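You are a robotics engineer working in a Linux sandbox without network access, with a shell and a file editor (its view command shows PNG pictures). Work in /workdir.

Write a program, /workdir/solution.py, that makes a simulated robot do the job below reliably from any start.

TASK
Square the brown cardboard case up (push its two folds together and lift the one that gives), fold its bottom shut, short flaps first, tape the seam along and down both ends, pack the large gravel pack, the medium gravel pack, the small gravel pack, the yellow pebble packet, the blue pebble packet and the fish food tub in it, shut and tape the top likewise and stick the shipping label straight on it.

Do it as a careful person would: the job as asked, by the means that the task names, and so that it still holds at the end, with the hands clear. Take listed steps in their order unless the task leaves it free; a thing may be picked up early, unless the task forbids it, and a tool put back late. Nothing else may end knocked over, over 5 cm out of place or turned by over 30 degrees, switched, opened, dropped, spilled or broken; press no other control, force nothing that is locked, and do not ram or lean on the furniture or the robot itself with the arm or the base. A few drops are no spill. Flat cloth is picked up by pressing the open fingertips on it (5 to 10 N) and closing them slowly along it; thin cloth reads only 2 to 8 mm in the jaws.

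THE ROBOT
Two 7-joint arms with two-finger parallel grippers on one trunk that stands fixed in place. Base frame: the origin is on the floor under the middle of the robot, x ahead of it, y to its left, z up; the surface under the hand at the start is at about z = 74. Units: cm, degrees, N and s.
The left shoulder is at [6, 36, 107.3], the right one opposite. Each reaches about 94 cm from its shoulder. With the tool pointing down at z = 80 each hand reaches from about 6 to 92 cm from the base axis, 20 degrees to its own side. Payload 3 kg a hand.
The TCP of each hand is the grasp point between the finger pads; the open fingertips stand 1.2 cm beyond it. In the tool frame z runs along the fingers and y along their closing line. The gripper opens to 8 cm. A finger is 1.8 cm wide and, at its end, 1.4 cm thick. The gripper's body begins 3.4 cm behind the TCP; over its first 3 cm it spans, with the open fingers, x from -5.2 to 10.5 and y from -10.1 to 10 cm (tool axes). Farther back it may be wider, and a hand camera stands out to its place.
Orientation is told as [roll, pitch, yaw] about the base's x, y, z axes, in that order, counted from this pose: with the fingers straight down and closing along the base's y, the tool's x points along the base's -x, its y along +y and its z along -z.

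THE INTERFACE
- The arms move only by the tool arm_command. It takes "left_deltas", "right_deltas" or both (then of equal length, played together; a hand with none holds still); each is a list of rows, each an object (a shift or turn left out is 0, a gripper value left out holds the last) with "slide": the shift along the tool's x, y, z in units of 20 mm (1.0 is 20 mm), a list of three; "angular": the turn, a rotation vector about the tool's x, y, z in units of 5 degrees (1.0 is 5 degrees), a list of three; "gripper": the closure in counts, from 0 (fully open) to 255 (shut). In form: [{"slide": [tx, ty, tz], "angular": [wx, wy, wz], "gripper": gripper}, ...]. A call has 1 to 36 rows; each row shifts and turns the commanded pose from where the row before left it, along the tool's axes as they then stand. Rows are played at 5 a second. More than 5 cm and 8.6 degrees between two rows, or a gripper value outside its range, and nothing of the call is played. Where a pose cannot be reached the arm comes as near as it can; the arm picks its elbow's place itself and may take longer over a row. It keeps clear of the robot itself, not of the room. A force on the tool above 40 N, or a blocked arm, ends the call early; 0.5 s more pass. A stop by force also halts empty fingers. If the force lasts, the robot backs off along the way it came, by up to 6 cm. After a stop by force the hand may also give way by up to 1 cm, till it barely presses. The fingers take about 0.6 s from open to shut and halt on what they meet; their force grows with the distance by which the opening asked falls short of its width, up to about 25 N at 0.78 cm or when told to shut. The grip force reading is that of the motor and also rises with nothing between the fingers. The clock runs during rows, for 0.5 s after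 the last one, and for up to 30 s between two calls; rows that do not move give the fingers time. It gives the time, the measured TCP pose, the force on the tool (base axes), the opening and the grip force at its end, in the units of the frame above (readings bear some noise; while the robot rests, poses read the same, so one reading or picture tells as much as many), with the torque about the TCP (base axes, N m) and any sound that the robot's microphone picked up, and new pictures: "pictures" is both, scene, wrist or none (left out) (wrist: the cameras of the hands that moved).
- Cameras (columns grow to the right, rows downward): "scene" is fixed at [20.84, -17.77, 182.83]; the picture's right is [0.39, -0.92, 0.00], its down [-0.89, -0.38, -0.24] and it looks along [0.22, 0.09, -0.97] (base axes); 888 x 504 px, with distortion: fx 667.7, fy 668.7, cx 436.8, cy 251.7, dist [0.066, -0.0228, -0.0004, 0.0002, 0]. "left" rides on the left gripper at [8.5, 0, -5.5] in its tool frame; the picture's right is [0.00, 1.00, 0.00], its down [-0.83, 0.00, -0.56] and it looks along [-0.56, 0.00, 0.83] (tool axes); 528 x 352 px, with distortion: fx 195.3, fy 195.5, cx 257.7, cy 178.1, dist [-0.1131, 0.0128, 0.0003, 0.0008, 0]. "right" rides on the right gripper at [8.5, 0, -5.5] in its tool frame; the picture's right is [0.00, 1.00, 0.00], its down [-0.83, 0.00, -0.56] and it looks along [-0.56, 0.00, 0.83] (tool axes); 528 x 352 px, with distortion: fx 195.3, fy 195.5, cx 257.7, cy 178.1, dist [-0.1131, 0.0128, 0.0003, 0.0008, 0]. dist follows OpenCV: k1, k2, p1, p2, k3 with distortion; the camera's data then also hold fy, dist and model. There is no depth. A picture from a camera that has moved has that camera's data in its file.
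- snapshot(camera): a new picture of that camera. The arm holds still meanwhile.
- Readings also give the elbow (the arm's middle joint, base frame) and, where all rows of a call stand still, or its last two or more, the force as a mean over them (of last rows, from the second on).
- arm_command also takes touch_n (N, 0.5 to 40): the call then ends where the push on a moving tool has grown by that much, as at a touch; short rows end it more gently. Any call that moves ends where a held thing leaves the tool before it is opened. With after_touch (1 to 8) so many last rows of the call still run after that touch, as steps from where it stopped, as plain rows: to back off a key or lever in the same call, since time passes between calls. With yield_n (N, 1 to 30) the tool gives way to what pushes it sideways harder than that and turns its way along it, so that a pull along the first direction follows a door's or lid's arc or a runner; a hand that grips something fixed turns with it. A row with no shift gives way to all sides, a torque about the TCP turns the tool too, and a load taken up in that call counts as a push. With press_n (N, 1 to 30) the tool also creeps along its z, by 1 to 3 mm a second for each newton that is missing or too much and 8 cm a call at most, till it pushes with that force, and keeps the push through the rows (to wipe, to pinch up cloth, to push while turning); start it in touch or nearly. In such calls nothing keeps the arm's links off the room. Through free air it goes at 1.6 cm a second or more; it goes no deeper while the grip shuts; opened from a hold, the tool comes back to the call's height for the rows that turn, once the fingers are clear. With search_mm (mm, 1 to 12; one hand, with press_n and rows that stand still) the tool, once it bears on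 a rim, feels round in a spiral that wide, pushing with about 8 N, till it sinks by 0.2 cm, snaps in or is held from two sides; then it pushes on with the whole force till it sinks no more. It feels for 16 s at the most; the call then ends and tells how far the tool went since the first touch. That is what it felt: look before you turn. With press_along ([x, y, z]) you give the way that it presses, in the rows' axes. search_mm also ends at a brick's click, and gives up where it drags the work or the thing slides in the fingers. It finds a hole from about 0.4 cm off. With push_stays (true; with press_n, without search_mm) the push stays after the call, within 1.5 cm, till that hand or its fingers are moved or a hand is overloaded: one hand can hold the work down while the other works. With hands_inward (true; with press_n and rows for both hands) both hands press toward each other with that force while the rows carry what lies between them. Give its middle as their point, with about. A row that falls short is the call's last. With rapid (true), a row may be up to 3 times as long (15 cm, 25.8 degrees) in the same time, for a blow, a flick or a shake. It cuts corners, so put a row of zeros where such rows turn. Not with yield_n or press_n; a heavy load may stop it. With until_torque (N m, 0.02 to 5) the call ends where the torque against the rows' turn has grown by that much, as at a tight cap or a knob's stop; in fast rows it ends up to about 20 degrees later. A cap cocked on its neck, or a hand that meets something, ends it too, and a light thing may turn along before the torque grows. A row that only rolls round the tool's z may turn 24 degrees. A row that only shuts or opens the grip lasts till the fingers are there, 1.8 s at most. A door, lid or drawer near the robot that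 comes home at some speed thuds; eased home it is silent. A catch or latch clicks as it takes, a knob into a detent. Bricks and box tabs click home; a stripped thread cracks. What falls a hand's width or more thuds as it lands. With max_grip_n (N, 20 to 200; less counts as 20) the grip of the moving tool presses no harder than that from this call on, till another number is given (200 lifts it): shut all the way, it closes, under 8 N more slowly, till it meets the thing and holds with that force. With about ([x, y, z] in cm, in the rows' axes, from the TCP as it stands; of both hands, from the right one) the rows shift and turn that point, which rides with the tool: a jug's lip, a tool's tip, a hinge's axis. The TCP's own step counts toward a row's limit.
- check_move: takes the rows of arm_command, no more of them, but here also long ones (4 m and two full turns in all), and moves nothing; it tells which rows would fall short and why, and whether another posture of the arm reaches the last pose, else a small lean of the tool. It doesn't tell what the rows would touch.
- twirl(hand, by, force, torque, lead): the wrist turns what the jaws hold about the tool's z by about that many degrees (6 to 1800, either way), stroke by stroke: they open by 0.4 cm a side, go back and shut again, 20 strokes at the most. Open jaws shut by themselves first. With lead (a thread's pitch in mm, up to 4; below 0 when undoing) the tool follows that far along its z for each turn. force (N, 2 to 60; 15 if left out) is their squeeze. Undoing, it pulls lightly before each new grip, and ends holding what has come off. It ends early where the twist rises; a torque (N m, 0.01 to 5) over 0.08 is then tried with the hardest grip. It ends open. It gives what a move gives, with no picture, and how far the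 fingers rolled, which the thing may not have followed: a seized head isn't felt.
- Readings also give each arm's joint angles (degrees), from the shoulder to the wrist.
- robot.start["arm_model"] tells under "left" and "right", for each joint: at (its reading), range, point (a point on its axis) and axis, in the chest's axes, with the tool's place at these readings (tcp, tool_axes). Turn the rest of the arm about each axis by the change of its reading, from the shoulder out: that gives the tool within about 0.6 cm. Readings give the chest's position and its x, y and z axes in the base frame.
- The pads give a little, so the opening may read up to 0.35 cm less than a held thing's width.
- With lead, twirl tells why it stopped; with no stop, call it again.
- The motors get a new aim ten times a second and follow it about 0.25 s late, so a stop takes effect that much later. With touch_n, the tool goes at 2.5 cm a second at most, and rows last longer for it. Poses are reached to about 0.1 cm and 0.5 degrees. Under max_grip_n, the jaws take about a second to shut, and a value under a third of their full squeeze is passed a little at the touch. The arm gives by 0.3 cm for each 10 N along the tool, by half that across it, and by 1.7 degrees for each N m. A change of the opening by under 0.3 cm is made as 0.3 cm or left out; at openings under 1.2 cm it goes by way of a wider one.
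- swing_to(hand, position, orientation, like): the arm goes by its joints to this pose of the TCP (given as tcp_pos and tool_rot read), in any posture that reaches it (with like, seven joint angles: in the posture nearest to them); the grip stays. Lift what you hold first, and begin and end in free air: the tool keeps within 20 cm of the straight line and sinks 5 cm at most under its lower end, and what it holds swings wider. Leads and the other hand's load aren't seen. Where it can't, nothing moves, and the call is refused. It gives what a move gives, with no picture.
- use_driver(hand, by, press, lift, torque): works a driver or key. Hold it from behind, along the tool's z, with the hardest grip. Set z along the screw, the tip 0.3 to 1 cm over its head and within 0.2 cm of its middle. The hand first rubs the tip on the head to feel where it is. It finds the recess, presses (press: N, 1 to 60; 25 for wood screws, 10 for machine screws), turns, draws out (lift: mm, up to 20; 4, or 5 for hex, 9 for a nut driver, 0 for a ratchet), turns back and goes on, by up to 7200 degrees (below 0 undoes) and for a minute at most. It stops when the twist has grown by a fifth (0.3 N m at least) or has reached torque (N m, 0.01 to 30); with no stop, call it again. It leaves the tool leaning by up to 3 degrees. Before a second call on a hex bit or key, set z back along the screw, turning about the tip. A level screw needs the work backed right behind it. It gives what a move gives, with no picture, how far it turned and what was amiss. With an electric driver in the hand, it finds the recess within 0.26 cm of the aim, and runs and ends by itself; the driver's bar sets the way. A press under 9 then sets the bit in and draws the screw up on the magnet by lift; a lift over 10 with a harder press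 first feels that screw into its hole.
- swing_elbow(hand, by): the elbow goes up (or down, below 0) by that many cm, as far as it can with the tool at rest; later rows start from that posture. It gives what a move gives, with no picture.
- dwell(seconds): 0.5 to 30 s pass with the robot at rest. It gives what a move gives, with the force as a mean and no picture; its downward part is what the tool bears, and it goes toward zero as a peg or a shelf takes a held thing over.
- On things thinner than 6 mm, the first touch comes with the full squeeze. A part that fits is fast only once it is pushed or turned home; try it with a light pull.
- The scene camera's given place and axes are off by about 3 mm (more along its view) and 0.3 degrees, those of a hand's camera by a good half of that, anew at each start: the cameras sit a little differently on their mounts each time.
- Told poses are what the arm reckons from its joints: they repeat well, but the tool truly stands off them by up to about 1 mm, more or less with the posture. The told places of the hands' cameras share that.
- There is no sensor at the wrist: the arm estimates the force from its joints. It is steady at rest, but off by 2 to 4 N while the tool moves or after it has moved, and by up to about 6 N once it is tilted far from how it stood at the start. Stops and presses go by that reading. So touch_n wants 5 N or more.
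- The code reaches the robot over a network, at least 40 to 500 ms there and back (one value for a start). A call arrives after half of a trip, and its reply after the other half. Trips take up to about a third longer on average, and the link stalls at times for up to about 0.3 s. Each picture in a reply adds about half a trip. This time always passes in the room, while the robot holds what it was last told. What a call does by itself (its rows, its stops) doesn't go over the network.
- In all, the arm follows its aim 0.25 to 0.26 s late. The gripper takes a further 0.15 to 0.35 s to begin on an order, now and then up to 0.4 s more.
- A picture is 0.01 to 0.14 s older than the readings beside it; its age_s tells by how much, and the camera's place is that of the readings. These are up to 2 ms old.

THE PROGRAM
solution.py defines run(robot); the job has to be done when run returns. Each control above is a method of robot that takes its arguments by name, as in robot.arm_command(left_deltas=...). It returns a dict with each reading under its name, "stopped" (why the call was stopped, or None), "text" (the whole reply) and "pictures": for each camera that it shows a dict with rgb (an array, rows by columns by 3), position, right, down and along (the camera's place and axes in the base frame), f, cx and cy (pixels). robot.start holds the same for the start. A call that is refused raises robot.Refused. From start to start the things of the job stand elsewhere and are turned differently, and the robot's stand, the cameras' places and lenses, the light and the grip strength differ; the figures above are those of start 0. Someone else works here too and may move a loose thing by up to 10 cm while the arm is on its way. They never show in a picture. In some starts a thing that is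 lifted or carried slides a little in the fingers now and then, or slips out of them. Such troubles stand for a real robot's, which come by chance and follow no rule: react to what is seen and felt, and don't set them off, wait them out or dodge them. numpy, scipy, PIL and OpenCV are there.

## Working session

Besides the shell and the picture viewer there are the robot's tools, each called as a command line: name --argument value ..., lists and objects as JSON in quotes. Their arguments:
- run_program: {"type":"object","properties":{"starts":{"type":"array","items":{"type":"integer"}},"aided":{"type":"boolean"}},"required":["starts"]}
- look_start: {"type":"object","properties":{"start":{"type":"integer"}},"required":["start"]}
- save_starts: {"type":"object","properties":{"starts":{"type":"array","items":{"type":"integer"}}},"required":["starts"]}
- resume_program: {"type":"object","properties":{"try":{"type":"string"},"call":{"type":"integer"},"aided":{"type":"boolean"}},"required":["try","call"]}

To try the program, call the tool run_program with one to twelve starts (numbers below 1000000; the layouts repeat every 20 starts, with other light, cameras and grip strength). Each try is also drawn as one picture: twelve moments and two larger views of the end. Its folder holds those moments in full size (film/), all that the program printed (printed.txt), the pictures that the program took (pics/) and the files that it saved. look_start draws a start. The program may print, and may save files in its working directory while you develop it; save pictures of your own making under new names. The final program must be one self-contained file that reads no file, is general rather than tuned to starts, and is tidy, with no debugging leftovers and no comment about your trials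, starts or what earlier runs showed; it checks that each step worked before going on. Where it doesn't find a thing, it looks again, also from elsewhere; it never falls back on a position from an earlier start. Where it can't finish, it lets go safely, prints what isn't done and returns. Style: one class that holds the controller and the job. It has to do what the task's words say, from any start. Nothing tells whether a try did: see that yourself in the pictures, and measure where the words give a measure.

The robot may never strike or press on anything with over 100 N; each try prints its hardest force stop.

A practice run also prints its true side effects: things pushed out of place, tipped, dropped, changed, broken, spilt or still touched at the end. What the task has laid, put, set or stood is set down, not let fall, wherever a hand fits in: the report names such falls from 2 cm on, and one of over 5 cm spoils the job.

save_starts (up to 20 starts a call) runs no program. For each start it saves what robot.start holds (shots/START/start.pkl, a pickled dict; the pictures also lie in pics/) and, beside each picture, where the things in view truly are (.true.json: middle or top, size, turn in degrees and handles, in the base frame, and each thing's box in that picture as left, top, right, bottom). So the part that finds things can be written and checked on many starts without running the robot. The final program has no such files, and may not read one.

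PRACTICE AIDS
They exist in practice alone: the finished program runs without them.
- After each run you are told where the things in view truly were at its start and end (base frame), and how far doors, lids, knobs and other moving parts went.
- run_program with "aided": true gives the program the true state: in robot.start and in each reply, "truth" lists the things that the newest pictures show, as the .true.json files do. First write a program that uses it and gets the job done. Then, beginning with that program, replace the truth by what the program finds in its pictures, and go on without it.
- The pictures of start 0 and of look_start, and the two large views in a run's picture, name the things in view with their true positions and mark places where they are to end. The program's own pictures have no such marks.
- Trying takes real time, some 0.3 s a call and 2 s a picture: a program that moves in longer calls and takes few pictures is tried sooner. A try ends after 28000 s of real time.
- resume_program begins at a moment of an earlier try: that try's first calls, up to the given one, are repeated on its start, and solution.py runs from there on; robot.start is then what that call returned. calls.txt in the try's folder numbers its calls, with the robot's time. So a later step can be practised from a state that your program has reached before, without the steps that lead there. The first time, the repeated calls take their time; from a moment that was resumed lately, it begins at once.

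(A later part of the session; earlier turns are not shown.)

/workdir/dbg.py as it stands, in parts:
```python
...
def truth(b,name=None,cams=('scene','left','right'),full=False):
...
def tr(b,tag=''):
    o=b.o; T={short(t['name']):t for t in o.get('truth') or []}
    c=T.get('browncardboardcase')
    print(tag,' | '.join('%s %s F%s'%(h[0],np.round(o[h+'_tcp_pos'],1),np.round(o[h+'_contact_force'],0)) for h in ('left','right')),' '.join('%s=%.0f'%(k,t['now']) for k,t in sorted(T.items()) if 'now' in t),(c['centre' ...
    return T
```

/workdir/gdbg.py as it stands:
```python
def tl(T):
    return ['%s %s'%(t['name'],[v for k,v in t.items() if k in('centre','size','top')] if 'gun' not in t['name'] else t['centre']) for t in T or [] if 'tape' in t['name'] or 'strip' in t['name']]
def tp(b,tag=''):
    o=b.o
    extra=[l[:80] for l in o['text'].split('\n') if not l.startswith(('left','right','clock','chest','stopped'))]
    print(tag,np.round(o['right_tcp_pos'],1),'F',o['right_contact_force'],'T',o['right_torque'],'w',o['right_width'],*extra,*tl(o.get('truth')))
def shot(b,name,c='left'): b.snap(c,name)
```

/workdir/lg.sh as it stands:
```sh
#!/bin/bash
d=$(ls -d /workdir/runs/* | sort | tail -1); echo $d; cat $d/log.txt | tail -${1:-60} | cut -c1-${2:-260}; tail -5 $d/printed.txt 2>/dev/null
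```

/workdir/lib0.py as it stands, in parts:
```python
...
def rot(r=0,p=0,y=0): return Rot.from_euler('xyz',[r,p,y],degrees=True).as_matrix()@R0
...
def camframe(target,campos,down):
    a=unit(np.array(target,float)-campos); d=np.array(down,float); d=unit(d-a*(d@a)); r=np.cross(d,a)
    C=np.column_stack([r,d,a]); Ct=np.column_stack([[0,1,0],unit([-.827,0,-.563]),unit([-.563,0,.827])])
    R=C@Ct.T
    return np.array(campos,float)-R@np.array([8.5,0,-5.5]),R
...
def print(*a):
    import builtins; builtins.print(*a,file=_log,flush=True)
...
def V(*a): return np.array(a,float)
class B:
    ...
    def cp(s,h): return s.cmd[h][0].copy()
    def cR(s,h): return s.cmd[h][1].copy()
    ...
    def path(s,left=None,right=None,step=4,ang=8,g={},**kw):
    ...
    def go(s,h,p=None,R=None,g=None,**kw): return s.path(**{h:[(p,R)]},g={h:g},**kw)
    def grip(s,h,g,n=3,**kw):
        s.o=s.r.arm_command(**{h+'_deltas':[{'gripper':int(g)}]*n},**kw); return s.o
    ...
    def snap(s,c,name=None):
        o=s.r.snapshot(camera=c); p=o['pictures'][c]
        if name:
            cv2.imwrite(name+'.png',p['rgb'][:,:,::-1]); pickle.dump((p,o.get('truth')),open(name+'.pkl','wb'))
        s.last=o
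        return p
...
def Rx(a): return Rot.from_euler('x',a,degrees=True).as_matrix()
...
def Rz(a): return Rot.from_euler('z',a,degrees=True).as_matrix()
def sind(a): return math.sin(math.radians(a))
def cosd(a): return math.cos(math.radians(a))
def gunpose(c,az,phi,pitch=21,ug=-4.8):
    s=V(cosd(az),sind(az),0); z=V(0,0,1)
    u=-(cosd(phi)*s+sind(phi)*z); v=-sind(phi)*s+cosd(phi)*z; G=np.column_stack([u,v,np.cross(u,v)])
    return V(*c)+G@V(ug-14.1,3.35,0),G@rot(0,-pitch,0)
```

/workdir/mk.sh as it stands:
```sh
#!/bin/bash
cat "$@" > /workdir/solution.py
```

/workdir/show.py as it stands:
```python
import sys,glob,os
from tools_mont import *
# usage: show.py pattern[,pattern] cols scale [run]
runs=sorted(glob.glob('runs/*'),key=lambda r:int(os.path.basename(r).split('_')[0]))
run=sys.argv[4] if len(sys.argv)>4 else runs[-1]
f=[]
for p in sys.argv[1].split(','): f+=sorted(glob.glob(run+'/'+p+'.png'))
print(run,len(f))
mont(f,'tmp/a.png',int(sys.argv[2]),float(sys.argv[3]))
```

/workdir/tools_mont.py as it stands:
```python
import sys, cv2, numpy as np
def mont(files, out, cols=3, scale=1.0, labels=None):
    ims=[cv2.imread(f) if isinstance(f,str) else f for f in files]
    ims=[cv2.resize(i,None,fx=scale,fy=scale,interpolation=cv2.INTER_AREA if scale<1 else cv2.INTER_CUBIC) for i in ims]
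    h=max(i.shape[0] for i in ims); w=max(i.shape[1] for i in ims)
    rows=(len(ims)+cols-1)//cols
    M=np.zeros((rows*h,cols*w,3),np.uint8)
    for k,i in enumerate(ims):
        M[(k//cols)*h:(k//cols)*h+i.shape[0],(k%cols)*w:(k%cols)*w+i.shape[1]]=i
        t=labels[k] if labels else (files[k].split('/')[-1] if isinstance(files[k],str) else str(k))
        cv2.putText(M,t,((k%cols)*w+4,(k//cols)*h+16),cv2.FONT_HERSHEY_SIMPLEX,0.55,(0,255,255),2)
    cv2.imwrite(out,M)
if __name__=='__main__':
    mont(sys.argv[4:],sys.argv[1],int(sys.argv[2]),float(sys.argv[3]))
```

View /workdir/tmp/a.png

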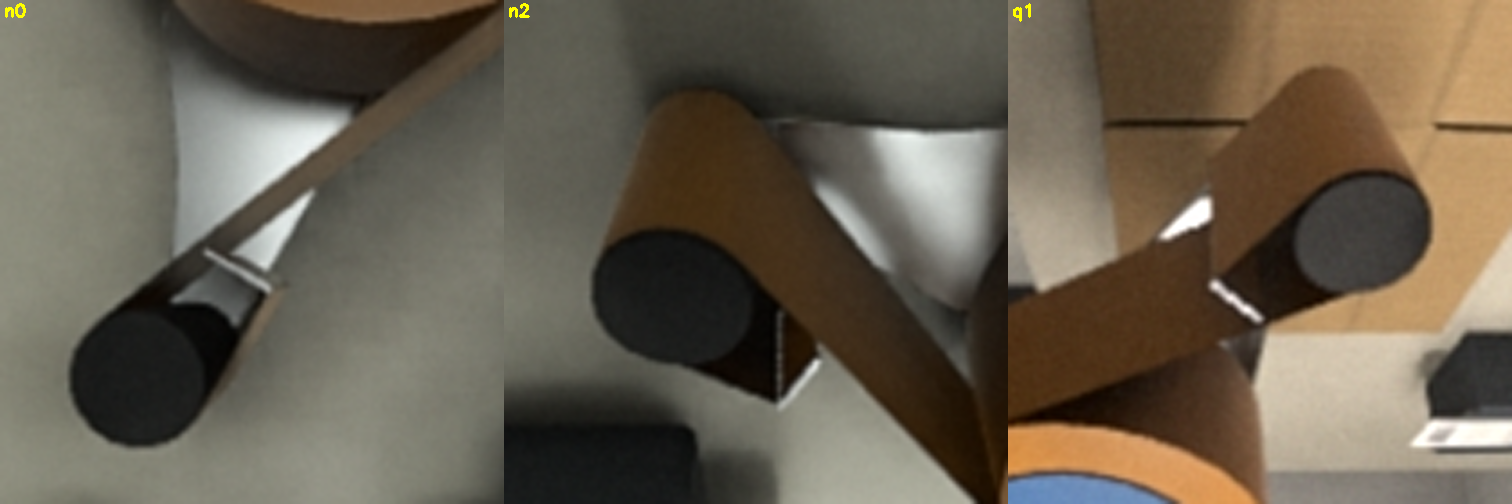

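View /workdir/tmp/b.png

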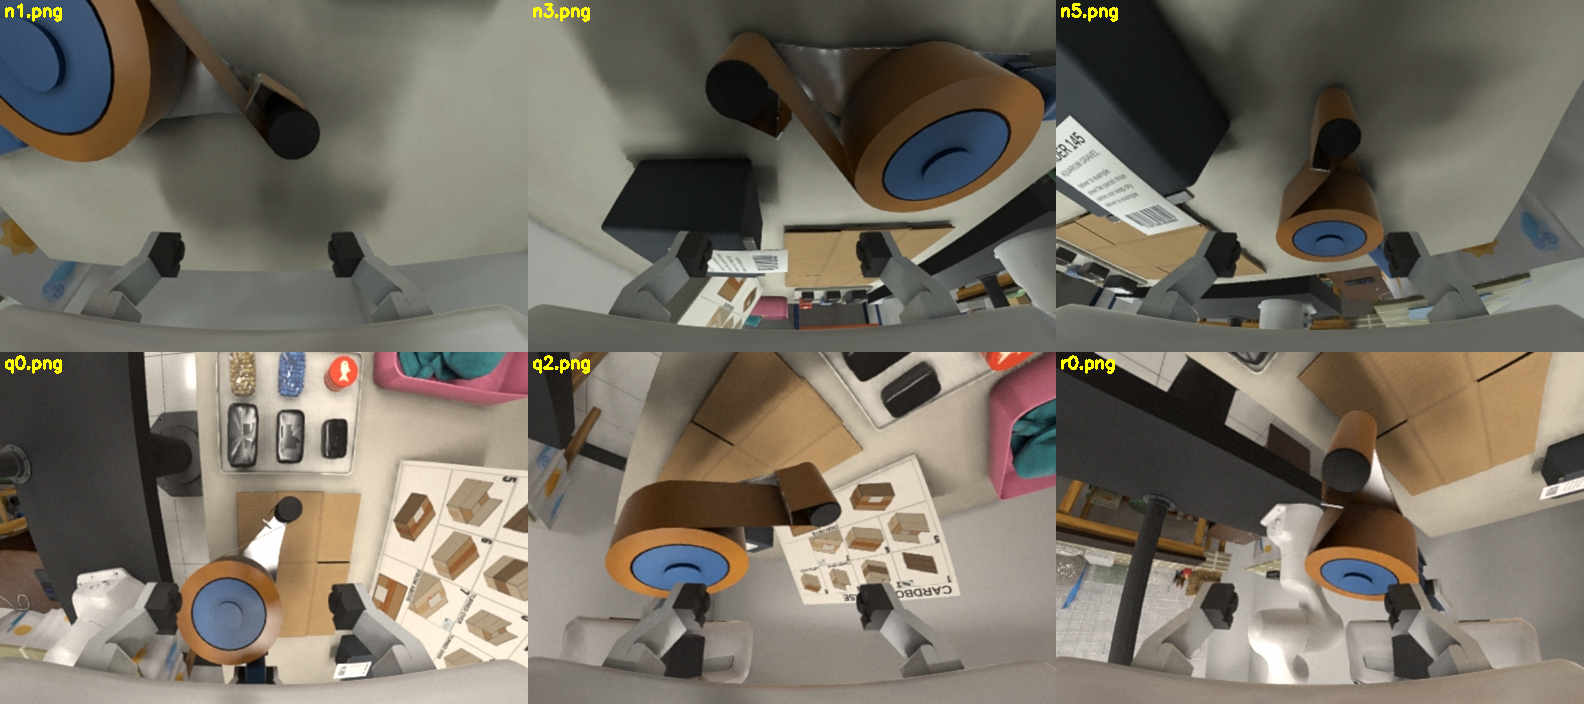

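```bash
cd /workdir; cat > e6.py <<'E'
def run(robot):
    b=B(robot)
    G=Rz(10); h=V(49,-67,76.9)+G@V(-4.8,-1.7,0); R=G@rot(0,-21,0)
    b.path(left=[(V(40,25,110),rot())],right=[(h-R[:,2]*10,R)])
    b.go('right',h,step=2); b.grip('right',255,5); tp(b,'grip')
    b.go('right',h+V(0,0,20),step=1.5); tp(b,'lift')
    X=46.5
    b.go('right',*gunpose((X,-45,85),-90,70)); tp(b)
    p,R=camframe(V(X,-28,78),V(36,-3,96),V(0,0,1))
    b.go('left',V(30,5,105),rot(0,0,-140)); b.go('left',p,R)
    for k,(f,x,y) in enumerate(((45,46.5,-26),(70,40,-26),(90,46.5,-36),(45,33,-26))):
        z=76.6 if k<3 else 75.5
        b.go('right',*gunpose((x,y,z+4),-90,f)); b.go('right',*gunpose((x,y,z+.3),-90,f),step=2); tp(b,'over %d'%f)
        al=[float(a) for a in b.cR('right').T@V(0,0,-1)]
        b.path(right=[(None,None)]*6,press_n=7,press_along=al); tp(b,'press'); shot(b,'t%d_0'%k)
        for i in range(3):
            b.go('right',b.cp('right')+V(0,-3,0),step=0.7,press_n=7,press_along=al); tp(b,'drag')
        shot(b,'t%d_1'%k)
        b.go('right',b.cp('right')+V(0,0,3),step=1); tp(b,'up'); shot(b,'t%d_2'%k)
E
./mk.sh lib0.py dbg.py gdbg.py e6.py
```

```text
(no output)
```

run_program --starts '[0]' --aided true

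```text
start 0: the program ran to its end; ended at 64 s after 47 calls; force stops 0; side effects: tape gun is still touched; picture: runs/015_start0/film.png
truly, at the start (base frame, cm): large gravel pack middle [37.7, 2.0, 76.3], turned -92.0 degrees; brown cardboard case inside top [44.5, -20.0, 82.3], turned -90.0 degrees; medium gravel pack middle [46.0, 2.0, 76.0], turned -89.0 degrees; small gravel pack middle [54.3, 2.0, 75.8], turned -86.0 degrees; yellow pebble packet middle [37.7, 12.7, 75.7], turned -88.0 degrees; blue pebble packet middle [46.0, 12.7, 75.7], turned -93.0 degrees; fish food tub middle [54.3, 12.7, 76.3], turned -90.0 degrees; shipping label middle [66.5, -55.0, 81.5], turned -90.0 degrees; brown cardboard case back wall middle [49.0, -36.0, 75.0], turned to 178.0 degrees (shut 90.0, open 0.0); brown cardboard case back bottom flap middle [40.0, -36.0, 75.0], turned to 0.0 degrees (shut 90.0, open 0.0); brown cardboard case back top flap middle [58.0, -36.0, 75.0], turned to 0.0 degrees (shut 90.0, open 0.0); order tray middle [46.0, 6.5, 74.6], turned -90.0 degrees; brown cardboard case front bottom flap middle [40.0, -20.0, 74.1], turned to 0.0 degrees (shut 90.0, open 0.0); brown cardboard case front top flap middle [58.0, -20.0, 74.1], turned to 0.0 degrees (shut 90.0, open 0.0); brown cardboard case left bottom flap middle [40.3, -16.0, 74.8], turned to 0.0 degrees (shut 90.0, open 0.0); brown cardboard case left wall middle [49.0, -16.0, 74.8], turned to 2.0 degrees (shut 90.0, open 0.0)
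truly, at the end (base frame, cm): brown cardboard case middle [49.0, -20.0, 74.1], turned -90.0 degrees; large gravel pack middle [37.7, 2.0, 76.3], turned -92.0 degrees; brown cardboard case inside top [44.5, -20.0, 82.3], turned -90.0 degrees; medium gravel pack middle [46.0, 2.0, 76.0], turned -89.0 degrees; small gravel pack middle [54.3, 2.0, 75.8], turned -86.0 degrees; yellow pebble packet middle [37.7, 12.7, 75.7], turned -88.0 degrees; blue pebble packet middle [46.0, 12.7, 75.7], turned -93.0 degrees; fish food tub middle [54.3, 12.7, 76.3], turned -90.0 degrees; shipping label middle [66.5, -55.0, 81.5], turned -90.0 degrees; blue tape gun middle [33.0, -41.1, 91.4], turned 90.0 degrees; brown cardboard case left bottom flap middle [40.3, -16.0, 74.8], turned to 0.0 degrees (shut 90.0, open 0.0); brown cardboard case front bottom flap middle [40.0, -20.0, 74.2], turned to 0.1 degrees (shut 90.0, open 0.0); brown cardboard case left wall middle [49.0, -16.0, 74.8], turned to 2.0 degrees (shut 90.0, open 0.0); brown cardboard case back bottom flap middle [40.0, -36.0, 75.0], turned to 0.4 degrees (shut 90.0, open 0.0); brown cardboard case back wall middle [49.0, -36.0, 75.0], turned to 178.0 degrees (shut 90.0, open 0.0); brown cardboard case left top flap middle [57.7, -16.0, 74.8], turned to 0.0 degrees (shut 90.0, open 0.0)
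truly, parts that move: brown cardboard case back wall turns from 90 (shut) to 0 (open) degrees: 178 at the start, 178 to 178 on the way, 178 at the end; brown cardboard case back bottom flap turns from 90 (shut) to 0 (open) degrees: 0 at the start, 0 to 0.5 on the way, 0.4 at the end; brown cardboard case back top flap turns from 90 (shut) to 0 (open) degrees: 0 at the start, 0 to 0 on the way, 0 at the end; brown cardboard case front bottom flap turns from 90 (shut) to 0 (open) degrees: 0 at the start, 0 to 0.1 on the way, 0.1 at the end; brown cardboard case front top flap turns from 90 (shut) to 0 (open) degrees: 0 at the start, 0 to 0 on the way, 0 at the end; brown cardboard case left bottom flap turns from 90 (shut) to 0 (open) degrees: 0 at the start, 0 to 0 on the way, 0 at the end; brown cardboard case left wall turns from 90 (shut) to 0 (open) degrees: 2 at the start, 2 to 2 on the way, 2 at the end; brown cardboard case left top flap turns from 90 (shut) to 0 (open) degrees: 0 at the start, 0 to 0 on the way, 0 at the end
```

```bash
cd /workdir; ./lg.sh 80 300; python3 show.py 't*' 3 0.9
```

```text
/workdir/runs/015_start0
grip [ 44.6 -69.5  76.9] F [1.7, -0.2, 1.3] T [0.02, 0.49, 0.16] w 2.2 blue tape gun [49.2, -67.0, 76.9]
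lift [ 44.6 -69.6  96.8] F [0.6, 0.8, -5.1] T [-0.38, 0.24, -0.01] w 2.2 blue tape gun [49.3, -67.0, 96.8]
 [ 46.6 -48.3 103.8] F [-1.1, -1.0, -2.9] T [0.19, -0.45, -0.06] w 2.2 blue tape gun [46.6, -45.0, 99.7]
over 45 [ 46.6 -37.   92.6] F [-2.2, 0.6, -2.6] T [0.14, -0.39, 0.03] w 2.2 blue tape gun [46.5, -32.2, 90.2]
press [ 46.6 -37.   92.2] F [-2.1, 0.0, 1.1] T [0.4, -0.37, 0.01] w 2.2 blue tape gun [46.5, -32.2, 89.9]
drag [ 46.5 -40.   92.1] F [-2.1, 1.1, 1.7] T [0.74, -0.29, 0.23] w 2.2 blue tape gun [46.5, -35.2, 89.9]
drag [ 46.5 -43.   91.9] F [-1.8, 1.9, 3.8] T [1.14, -0.56, 0.11] w 2.2 blue tape gun [46.5, -38.2, 89.7]
drag [ 46.5 -46.   91.8] F [-3.0, 1.3, 4.3] T [1.01, -0.43, 0.09] w 2.2 blue tape gun [46.5, -41.2, 89.7]
up [ 46.5 -45.9  94.8] F [-2.0, -0.1, -4.8] T [0.27, -0.42, 0.07] w 2.2 blue tape gun [46.5, -41.1, 92.4]
over 70 [ 40.  -29.2  95.6] F [-4.4, -1.7, 13.5] T [0.5, -0.56, 0.04] w 2.2 blue tape gun [40.0, -25.9, 91.4]
press [ 40.  -29.1  95.6] F [-3.3, -0.2, 2.4] T [0.46, -0.57, 0.02] w 2.2 blue tape gun [40.0, -25.9, 91.4]
drag [ 40.  -32.2  95.6] F [-2.3, 0.7, 1.9] T [0.6, -0.36, 0.16] w 2.2 blue tape gun [40.0, -28.9, 91.4]
drag [ 40.  -35.2  95.6] F [-2.3, 2.2, 6.1] T [0.52, -0.49, 0.05] w 2.2 blue tape gun [40.0, -31.9, 91.4]
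drag [ 40.1 -38.2  95.5] F [-1.8, 1.2, 5.2] T [0.58, -0.45, 0.07] w 2.2 blue tape gun [40.1, -35.0, 91.3]
up [ 40.1 -38.2  98.4] F [-2.2, -0.3, -3.9] T [0.35, -0.34, 0.04] w 2.2 blue tape gun [40.1, -35.0, 94.1]
over 90 [ 46.5 -32.6  95.7] F [-2.3, -0.9, -2.2] T [0.42, -0.38, 0.05] w 2.2 blue tape gun [46.5, -30.9, 90.6]
press [ 46.4 -32.6  95.4] F [-1.8, -0.3, 4.1] T [0.37, -0.57, -0.07] w 2.2 blue tape gun [46.5, -30.9, 90.4]
drag [ 46.5 -35.6  95.3] F [-1.2, 1.2, 2.6] T [0.25, -0.23, 0.14] w 2.2 blue tape gun [46.5, -34.0, 90.3]
drag [ 46.5 -38.6  95.2] F [-1.7, 0.8, 3.4] T [0.24, -0.25, 0.01] w 2.2 blue tape gun [46.5, -37.0, 90.2]
drag [ 46.5 -41.7  95.1] F [-1.6, 0.4, -0.3] T [0.35, -0.2, 0.06] w 2.2 blue tape gun [46.5, -40.0, 90.1]
up [ 46.5 -41.6  98. ] F [-1.8, -0.6, -5.2] T [0.42, -0.27, 0.02] w 2.2 blue tape gun [46.5, -39.9, 92.9]
over 45 [ 33.  -37.   91.4] F [-2.7, 0.4, -1.7] T [0.2, -0.48, 0.12] w 2.2 blue tape gun [33.1, -32.3, 89.1]
press [ 33.  -37.   91.1] F [-2.4, 0.6, -1.7] T [0.1, -0.66, 0.09] w 2.2 blue tape gun [33.1, -32.3, 88.8]
drag [ 33.  -40.   90.9] F [-2.0, 1.9, 1.9] T [0.56, -0.54, 0.02] w 2.2 blue tape gun [33.0, -35.2, 88.7]
drag [ 33.  -43.   90.8] F [-2.4, 1.5, 1.8] T [0.78, -0.41, 0.09] w 2.2 blue tape gun [33.0, -38.2, 88.6]
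drag [ 33.  -46.   90.7] F [-2.0, 1.6, 4.7] T [1.03, -0.34, 0.18] w 2.2 blue tape gun [33.0, -41.1, 88.6]
up [ 33.  -45.9  93.7] F [-3.0, -0.5, -4.6] T [0.13, -0.49, -0.06] w 2.2 blue tape gun [33.0, -41.1, 91.4]
runs/015_start0 12
```

View /workdir/tmp/a.png

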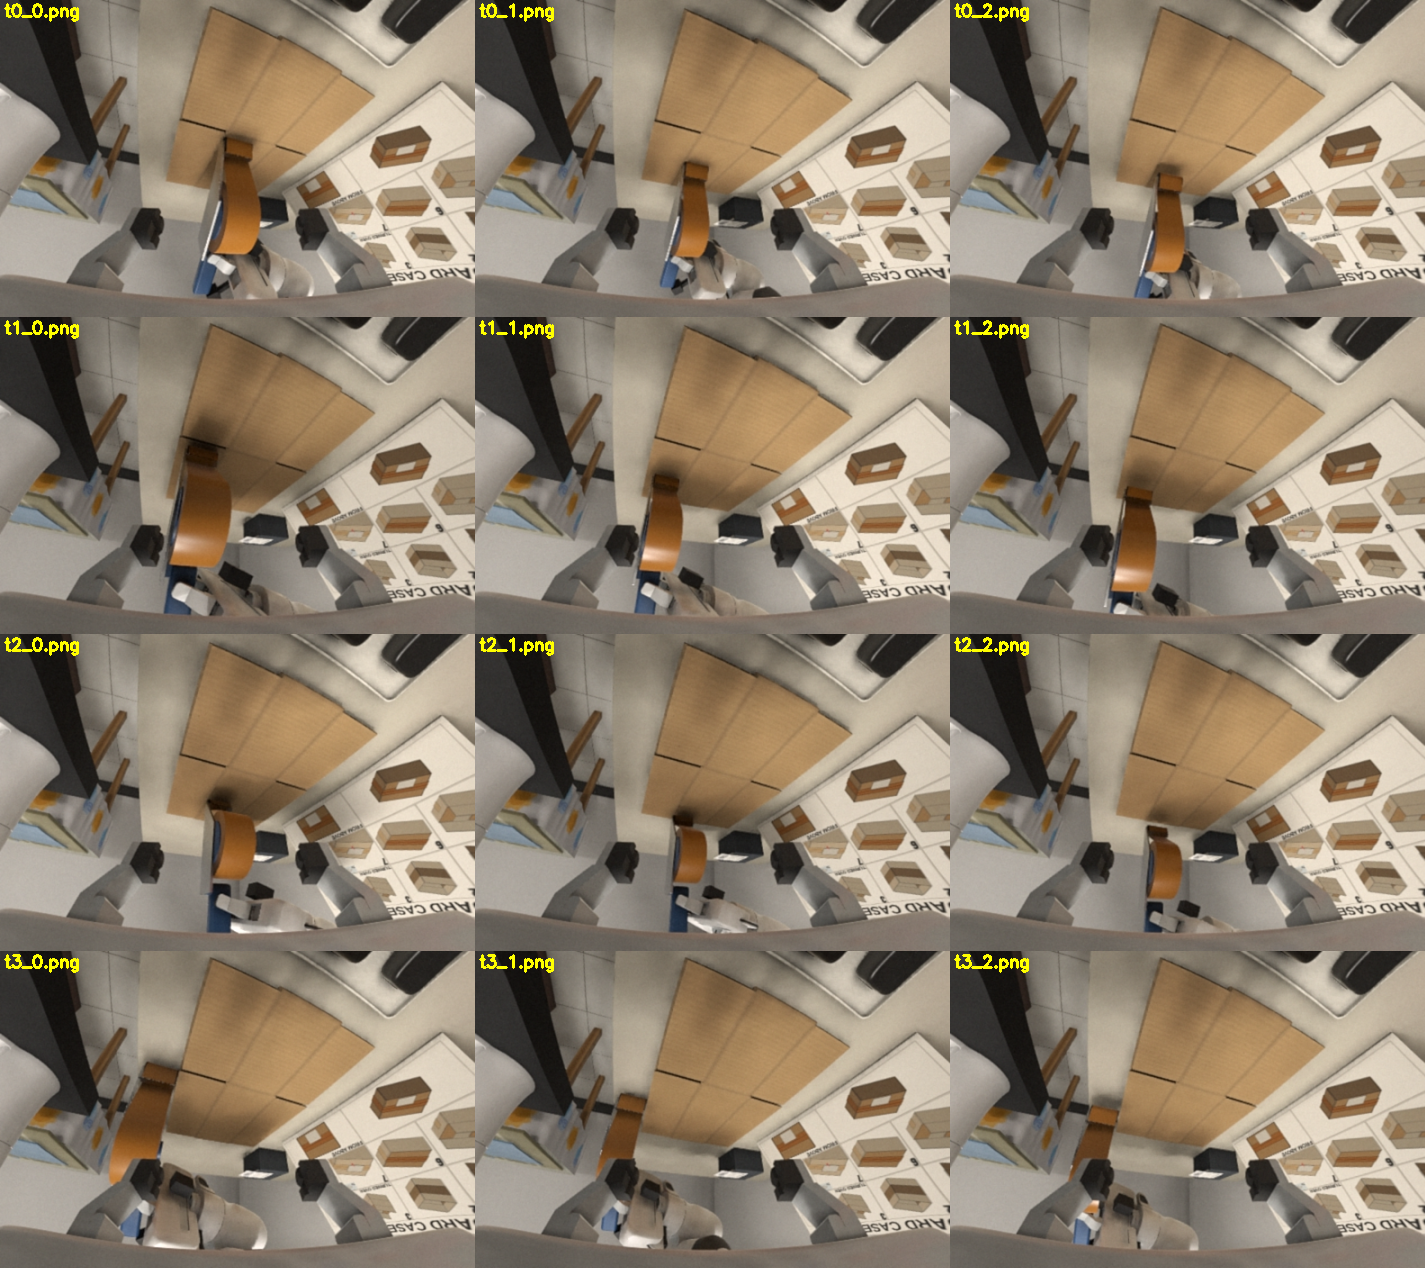

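```bash
cd /workdir
cat > e7.py <<'E'
def square(b,X,yl,yr,yend):
    b.path(left=[(V(X,yl+1.2,95),rot(0,0,-90))],right=[(V(X,yr-2,95),rot(0,0,90))])
    b.path(left=[(V(X,yl+1.2,75.35),None)],right=[(V(X,yr-2,75.35),None)],step=1.5)
    b.snap('scene')
    b.go('right',V(X,yr+3,75.35),touch_n=8,step=0.3); tr(b)
    b.path(left=[(b.cp('left')+V(0,-0.7,0),None)],right=[(b.cp('right')+V(0,0.4,0),None)],step=0.3); tr(b)
    cl=V(0,-0.9,-0.8); cr=V(0,0.9,-0.6)
    p=b.cp('right')+cr; q=b.cp('left')+cl; D0=q[1]-p[1]
    def poses(t,f,sh,ll):
        D=math.sqrt(24**2+16**2+2*24*16*cosd(t)); al=math.degrees(math.asin(16*sind(t)/D))
        be=al*(1-f); d=D+D0-40+1.0*min(1,max(0,(t-10)/30))
        L=q+V(0,-24+24*cosd(al-be)+sh*(yend-q[1]),24*sind(al-be)); R=L+V(0,-d*cosd(be),d*sind(be)-0.55)
        lr=ll*0.5
        return (L-Rx(-ll)@cl,Rx(-ll)@rot(0,0,-90)),(R-Rx(lr)@cr,Rx(lr)@rot(0,0,90))
    def up(t):
        f=min(1,max(0,(t-20)/50)); return poses(t,f,f,min(35,max(0,(t-45)*0.6)))
    def down(t):
        f=min(1,max(0,(t-65)/45)); return poses(t,f,1,min(35,max(0,(t-45)*0.6)))
    def sweep(fn,ts):
        P=[fn(t) for t in ts]
        b.path(left=[a for a,_ in P],right=[a for _,a in P],step=0.7); return tr(b,ts[-1])
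    sweep(up,[4,6,9,12,16,20,25,30])
    for ts in ([35,40,45,50],[55,60,65,70],[75,80,85,90],[95,100,105,110],[115,120],[125]): sweep(up,ts)
    for ts in ([120,115,110],[105,100],[95,90],[85,80],[75,70],[65,60],[55,50]): sweep(down,ts)
    b.path(left=[(b.cp('left')+V(0,2,1),None),(b.cp('left')+V(0,4,22),rot(0,0,-90))],right=[(b.cp('right')+V(0,-2,1),None),(b.cp('right')+V(0,-2,10),rot(0,0,90))],step=2)
def run(robot):
    b=B(robot)
    square(b,49,-8,-48,-20)
    T=truth(b,'s1',full=True)
    c=V(*T['bW']['centre']); th=math.degrees(math.asin((c[2]-74.15)/16)); print('theta',th,c)
    p=c+V(0,-4.5,1.6)
    b.go('right',p+V(0,0,3),rot(0,0,90),g=90); b.go('right',p,step=1); tr(b,'over')
    p=p+V(0,0,-0.45)
    def arc(t): return p+V(0,-16*(cosd(t)-cosd(th)),16*(sind(t)-sind(th))-0.25*min(1,max(0,(t-th)/15)))
    for t in (th,65,70,75,80,90,100,110,120,130,140,150):
        if t<th: continue
        b.go('right',arc(t),step=0.7); tr(b,t)
    truth(b,'s2')
    for t in (140,130,120,110,100,90):
        b.go('right',arc(t)+V(0,0,0.6),step=0.7); tr(b,t)
    b.go('right',b.cp('right')+V(0,0,5),step=1)
    truth(b,'s3',full=True)
E
./mk.sh lib0.py dbg.py gdbg.py e7.py
```

```text
(no output)
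```

run_program --starts '[0]' --aided true

```text
start 0: the program ran to its end; ended at 72 s after 50 calls; force stops 0; side effects: none; picture: runs/016_start0/film.png
truly, at the start (base frame, cm): large gravel pack middle [37.7, 2.0, 76.3], turned -92.0 degrees; brown cardboard case inside top [44.5, -20.0, 82.3], turned -90.0 degrees; medium gravel pack middle [46.0, 2.0, 76.0], turned -89.0 degrees; small gravel pack middle [54.3, 2.0, 75.8], turned -86.0 degrees; yellow pebble packet middle [37.7, 12.7, 75.7], turned -88.0 degrees; blue pebble packet middle [46.0, 12.7, 75.7], turned -93.0 degrees; fish food tub middle [54.3, 12.7, 76.3], turned -90.0 degrees; shipping label middle [66.5, -55.0, 81.5], turned -90.0 degrees; brown cardboard case back wall middle [49.0, -36.0, 75.0], turned to 178.0 degrees (shut 90.0, open 0.0); brown cardboard case back bottom flap middle [40.0, -36.0, 75.0], turned to 0.0 degrees (shut 90.0, open 0.0); brown cardboard case back top flap middle [58.0, -36.0, 75.0], turned to 0.0 degrees (shut 90.0, open 0.0); order tray middle [46.0, 6.5, 74.6], turned -90.0 degrees; brown cardboard case front bottom flap middle [40.0, -20.0, 74.1], turned to 0.0 degrees (shut 90.0, open 0.0); brown cardboard case front top flap middle [58.0, -20.0, 74.1], turned to 0.0 degrees (shut 90.0, open 0.0); brown cardboard case left bottom flap middle [40.3, -16.0, 74.8], turned to 0.0 degrees (shut 90.0, open 0.0); brown cardboard case left wall middle [49.0, -16.0, 74.8], turned to 2.0 degrees (shut 90.0, open 0.0)
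truly, at the end (base frame, cm): brown cardboard case middle [49.6, -22.3, 74.1], turned -97.0 degrees; large gravel pack middle [37.7, 2.0, 76.3], turned -92.0 degrees; brown cardboard case inside top [45.1, -21.7, 82.3], turned -97.0 degrees; medium gravel pack middle [46.0, 2.0, 76.0], turned -89.0 degrees; small gravel pack middle [54.3, 2.0, 75.8], turned -86.0 degrees; yellow pebble packet middle [37.7, 12.7, 75.7], turned -88.0 degrees; blue pebble packet middle [46.0, 12.7, 75.7], turned -93.0 degrees; fish food tub middle [54.3, 12.7, 76.3], turned -90.0 degrees; shipping label middle [66.5, -55.0, 81.5], turned -90.0 degrees; brown cardboard case back wall middle [48.0, -35.8, 82.8], turned to 148.5 degrees (shut 90.0, open 0.0); brown cardboard case back top flap middle [57.0, -36.8, 82.8], turned to 0.2 degrees (shut 90.0, open 0.0); brown cardboard case back bottom flap middle [39.0, -34.8, 82.8], turned to 0.2 degrees (shut 90.0, open 0.0); brown cardboard case right wall middle [47.4, -41.0, 78.4], turned to 31.5 degrees (shut 90.0, open 0.0); brown cardboard case left wall middle [50.2, -17.0, 78.6], turned to 31.5 degrees (shut 90.0, open 0.0); brown cardboard case right top flap middle [56.0, -42.0, 78.4], turned to 0.0 degrees (shut 90.0, open 0.0); brown cardboard case left bottom flap middle [41.5, -16.0, 78.6], turned to 0.0 degrees (shut 90.0, open 0.0)
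truly, parts that move: brown cardboard case back wall turns from 90 (shut) to 0 (open) degrees: 178 at the start, 52.4 to 178 on the way, 148.5 at the end; brown cardboard case back bottom flap turns from 90 (shut) to 0 (open) degrees: 0 at the start, 0 to 0.2 on the way, 0.2 at the end; brown cardboard case back top flap turns from 90 (shut) to 0 (open) degrees: 0 at the start, 0 to 0.2 on the way, 0.2 at the end; brown cardboard case front bottom flap turns from 90 (shut) to 0 (open) degrees: 0 at the start, 0 to 0 on the way, 0 at the end; brown cardboard case front top flap turns from 90 (shut) to 0 (open) degrees: 0 at the start, 0 to 0 on the way, 0 at the end; brown cardboard case left bottom flap turns from 90 (shut) to 0 (open) degrees: 0 at the start, 0 to 0 on the way, 0 at the end; brown cardboard case left wall turns from 90 (shut) to 0 (open) degrees: 2 at the start, 2 to 127.6 on the way, 31.5 at the end; brown cardboard case left top flap turns from 90 (shut) to 0 (open) degrees: 0 at the start, 0 to 0 on the way, 0 at the end
```

```bash
cd /workdir; ./lg.sh 80 220; python3 show.py 's?' 1 0.9
```

```text
/workdir/runs/016_start0
  stopped: stopped in row 9 (right hand): the force on the tool changed by as much as was asked; the commanded pose now l
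 l [49.  -6.5 75.3] F[-1.  0.  1.] | r [ 49.  -48.2  75.3] F[ 1. -1.  0.] bB=0 bT=0 bW=178 fB=0 lB=0 lT=0 lW=2 
 l [49.2 -6.7 75.3] F[-2. 14.  4.] | r [ 49.  -48.4  75.4] F[  1. -12.  -0.] bB=0 bT=0 bW=178 fB=0 lB=0 lT=0 lW=2 
30 l [49.1 -9.2 76.2] F[ 0.  6. -1.] | r [ 49.  -49.3  82. ] F[ 1. -4.  0.] bB=0 bT=0 bW=150 fB=0 fT=0 lB=0 lT=0 lW=30 
50 l [ 49.1 -14.5  80.1] F[-0.  4.  1.] | r [ 49.  -52.6  84.4] F[ 1. -2.  0.] bB=0 bT=0 bW=130 fB=0 lB=0 lT=0 lW=50 
70 l [ 49.  -21.3  85.9] F[-1.  1.  0.] | r [ 49.  -56.3  85.3] F[ 0. -1. -1.] bB=0 bT=0 bW=108 fB=0 lB=0 lT=0 lW=72 
90 l [ 49.  -22.6  88.1] F[-2.  1.  1.] | r [ 49.  -53.6  87.7] F[ 1. -1. -2.] bB=0 bT=0 bW=88 fB=0 fT=0 lB=0 lT=0 lW=92 
110 l [ 49.  -23.9  89.7] F[-2.  2.  1.] | r [ 49.  -50.   89.4] F[ 1. -2.  0.] bB=0 bT=0 bW=68 fB=0 fT=0 lB=0 lT=0 lW=112 
120 l [ 49.  -24.3  90.3] F[-2.  1.  1.] | r [ 49.  -47.8  90. ] F[ 1. -3.  0.] bB=0 bT=0 bW=58 fB=0 fT=0 lB=0 lT=0 lW=122 
125 l [ 49.  -24.5  90.6] F[-3.  2.  1.] | r [ 49.  -46.6  90.2] F[ 1. -3.  0.] bB=0 bT=0 bW=52 fB=0 fT=0 lB=0 lT=0 lW=128 
110 l [ 49.  -23.9  89.8] F[-2.  0.  2.] | r [ 49.  -50.   89.4] F[1. 0. 0.] bB=0 bT=0 bW=68 fB=0 fT=0 lB=0 lT=0 lW=112 
100 l [ 49.  -21.4  86.1] F[-2.  1.  1.] | r [ 49.  -49.8  89.4] F[ 1. -1. -0.] bB=0 bT=0 bW=78 fB=0 fT=0 lB=0 lT=0 lW=102 
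90 l [ 49.  -19.8  82.5] F[-2. -0.  2.] | r [ 49.  -49.9  89.4] F[ 1. -0.  1.] bB=0 bT=0 bW=105 fB=0 fT=0 lB=0 lT=0 lW=75 
80 l [ 49.  -18.9  79.2] F[-2.  0.  3.] | r [ 49.  -50.3  89.3] F[1. 1. 1.] bB=0 bT=0 bW=106 fB=0 fT=0 lB=0 lT=0 lW=74 
70 l [ 49.  -18.6  76.3] F[-2. -1.  2.] | r [ 49. -51.  89.] F[0. 0. 0.] bB=0 bT=0 bW=109 fB=0 fT=0 lB=0 lT=0 lW=71 
60 l [ 49.  -18.7  75.4] F[-1.  1.  4.] | r [ 49.  -52.7  88.2] F[1. 0. 1.] bB=0 bT=0 bW=116 fB=0 fT=0 lB=0 lT=0 lW=64 
50 l [ 49.1 -18.7  75.3] F[-1. -1.  2.] | r [ 49.  -54.9  86.6] F[0. 0. 1.] bB=0 bW=121 fB=0 fT=0 lB=0 lT=0 lW=59 
   s1 bB=0 bT=0 bW=121 lB=0 lT=0 lW=59 rB=0 rT=0 rW=59 ('browncardboardcase', [49.1, -32.6, 74.1], -90.0, 0) ('inside', [44.7, -32.6, 82.3], -90.0, None)
      bB [40.1, -40.9, 88.1] [0.0, -1.0, 0.0] [44.1, -40.9, 88.1]
      bT [58.2, -40.9, 88.1] [0.0, 1.0, 0.0] [54.1, -40.9, 88.1]
      bW [49.1, -40.9, 88.1] [-1.0, 0.0, 0.0] [49.1, -52.9, 88.0]
      lB [40.4, -24.6, 81.2] [0.0, -0.52, 0.85] [44.5, -24.6, 81.2]
      lT [57.8, -24.6, 81.2] [0.0, 0.52, -0.85] [53.8, -24.6, 81.2]
      lW [49.1, -24.6, 81.2] [-1.0, 0.0, 0.0] [49.1, -28.9, 88.0]
      rB [40.4, -48.9, 81.1] [0.0, 0.52, -0.85] [44.5, -48.9, 81.1]
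      rT [57.8, -48.9, 81.1] [0.0, -0.52, 0.85] [53.8, -48.9, 81.1]
      rW [49.1, -48.9, 81.1] [-1.0, 0.0, 0.0] [49.1, -44.6, 74.3]
theta 60.677263066060526 [ 49.1 -40.9  88.1]
over l [ 49.  -14.8  97.3] F[-1.  0. -0.] | r [ 49.  -45.6  89.6] F[-0. -0.  1.] bB=0 bT=0 bW=121 lB=0 lW=59 rB=0 rT=0 rW=59 ([49.1, -32.6, 74.1], -90.0, 0)
60.677263066060526 l [ 49.  -14.8  97.3] F[-0.  0.  0.] | r [ 49.1 -45.6  89.3] F[-0. -1.  2.] bB=0 bT=0 bW=123 lB=0 lW=57 rB=0 rT=0 rW=57 ([49.1, -32.3, 74.1], -90.0, 0)
65 l [ 49.  -14.8  97.3] F[-0.  0.  0.] | r [ 49.  -44.5  89.7] F[ 1. -1. -1.] bB=0 bT=0 bW=123 lB=0 lW=57 rB=0 rT=0 rW=57 ([49.1, -32.2, 74.1], -90.0, 0)
70 l [ 49.  -14.8  97.3] F[-0.  0.  0.] | r [ 49.1 -43.2  90.2] F[ 0. -1. -0.] bB=0 bT=0 bW=123 lB=0 lW=57 rB=0 rT=0 rW=57 ([49.1, -32.2, 74.1], -90.0, 0)
75 l [ 49.1 -14.8  97.2] F[-1.  0. -1.] | r [ 49.  -41.9  90.5] F[ 1. -1.  1.] bB=0 bT=0 bW=123 lB=0 lW=57 rB=0 rT=0 rW=57 ([49.1, -32.2, 74.1], -90.0, 0)
80 l [ 49.  -14.8  97.3] F[-0.  0. -0.] | r [ 49.  -40.5  90.9] F[ 1. -2. -0.] bB=0 bT=0 bW=123 lB=0 lW=57 rB=0 rT=0 rW=57 ([49.1, -32.2, 74.1], -90.0, 0)
90 l [ 49.  -14.8  97.3] F[-1.  0. -0.] | r [ 49.  -37.7  91.1] F[-0. -1. -0.] bB=0 bT=0 bW=123 lB=0 lW=57 rB=0 rT=0 rW=57 ([49.1, -32.2, 74.1], -90.0, 0)
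100 l [ 49.  -14.8  97.3] F[-1.  0. -0.] | r [ 49.  -35.   90.8] F[ 1. -1.  0.] bB=0 bT=0 bW=123 lB=0 lT=0 lW=57 rB=0 rW=57 ([49.1, -32.2, 74.1], -90.0, 0)
110 l [ 49.  -14.8  97.3] F[-1.  0. -0.] | r [ 49.  -32.3  90.1] F[ 1. -2.  0.] bB=0 bT=0 bW=123 fB=0 fT=0 lB=0 lT=0 lW=57 ([49.1, -32.2, 74.1], -90.0, 0)
120 l [ 49.  -14.8  97.3] F[-1.  0. -0.] | r [ 49.  -29.7  89. ] F[ 0. -2.  1.] bB=0 bT=0 bW=125 fB=0 lB=0 lT=0 lW=55 ([49.1, -31.1, 74.1], -91.0, 0)
130 l [ 49.  -14.8  97.3] F[-1. -1.  1.] | r [ 49.  -27.5  87.5] F[ 0. -2.  3.] bB=0 bT=0 bW=134 fB=0 lB=0 lT=0 lW=46 ([49.2, -27.1, 74.1], -93.0, 0)
140 l [ 49.  -14.8  97.3] F[-2.  0.  1.] | r [ 49.  -25.5  85.4] F[ 0. -1.  0.] bB=0 bT=0 bW=143 fB=0 lB=0 lT=0 lW=37 ([49.4, -23.7, 74.1], -95.0, 0)
  short right [ 48.99 -24.69  84.24] [ 49.1  -23.71  83.05] [-0.1 -0.3 90.1] [ 0.  0. 90.] ['right hand out of reach, approached as far as the arm can: row 3 (row 3: the arm would meet the other arm; short by 0.6 cm and 
150 l [ 49.  -14.8  97.3] F[-2. -0.  1.] | r [ 49.  -24.7  84.2] F[ 0. -0.  1.] bB=0 bW=148 fB=0 fT=0 lB=0 lT=0 lW=32 ([49.6, -22.3, 74.1], -97.0, 0)
   s2 bB=0 bT=0 bW=148 fB=0 fT=0 lB=0 lT=0 lW=32 ('inside', [45.1, -21.7, 82.3], -97.0, None)
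140 l [ 49.  -14.8  97.3] F[-1.  0.  2.] | r [ 49.1 -25.2  85.9] F[-0. -0. -1.] bB=0 bT=0 bW=148 fB=0 fT=0 lB=0 lT=0 lW=32 
130 l [ 49.  -14.8  97.3] F[-2. -0.  1.] | r [ 49.1 -27.2  87.9] F[ 1.  1. -1.] bB=0 bT=0 bW=148 fB=0 fT=0 lB=0 lT=0 lW=32 
120 l [ 49.  -14.8  97.3] F[-2. -1.  1.] | r [ 49.2 -29.5  89.6] F[1. 1. 0.] bB=0 bT=0 bW=148 fB=0 fT=0 lB=0 lT=0 lW=32 
110 l [ 49.  -14.8  97.3] F[-2.  0.  2.] | r [ 49.1 -32.   90.8] F[1. 1. 0.] bB=0 bT=0 bW=148 fB=0 fT=0 lB=0 lT=0 lW=32 
100 l [ 49.  -14.8  97.3] F[-2. -1.  0.] | r [ 49.2 -34.8  91.4] F[ 1. -0. -0.] bB=0 bT=0 bW=148 fB=0 fT=0 lB=0 lT=0 lW=32 
90 l [ 49.  -14.8  97.3] F[-2. -1.  1.] | r [ 49.2 -37.5  91.7] F[ 1. -0. -0.] bB=0 bT=0 bW=148 fB=0 fT=0 lB=0 lT=0 lW=32 
   s3 bB=0 bT=0 bW=148 fB=0 lB=0 lT=0 lW=32 rT=0 rW=32 ('browncardboardcase', [49.6, -22.3, 74.1], -97.0, 0) ('inside', [45.1, -21.7, 82.3], -97.0, None)
      bB [39.0, -34.8, 82.8] [-0.12, -0.99, 0.0] [43.0, -35.2, 82.8]
      bT [57.0, -36.8, 82.8] [0.12, 0.99, 0.0] [53.0, -36.4, 82.8]
      bW [48.0, -35.8, 82.8] [-0.99, 0.12, 0.0] [46.6, -47.7, 82.7]
      fB [40.6, -21.2, 74.2] [0.12, 0.99, 0.0] [44.6, -21.7, 74.1]
      lB [41.5, -16.0, 78.6] [-0.1, -0.85, 0.52] [45.6, -16.5, 78.6]
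      lT [58.8, -18.0, 78.6] [0.1, 0.85, -0.52] [54.8, -17.6, 78.6]
      lW [50.2, -17.0, 78.6] [-0.99, 0.12, 0.0] [49.4, -23.9, 82.7]
      rT [56.0, -42.0, 78.4] [-0.1, -0.85, 0.52] [52.0, -41.6, 78.4]
      rW [47.4, -41.0, 78.4] [-0.99, 0.12, 0.0] [48.2, -34.2, 74.3]
runs/016_start0 3
```

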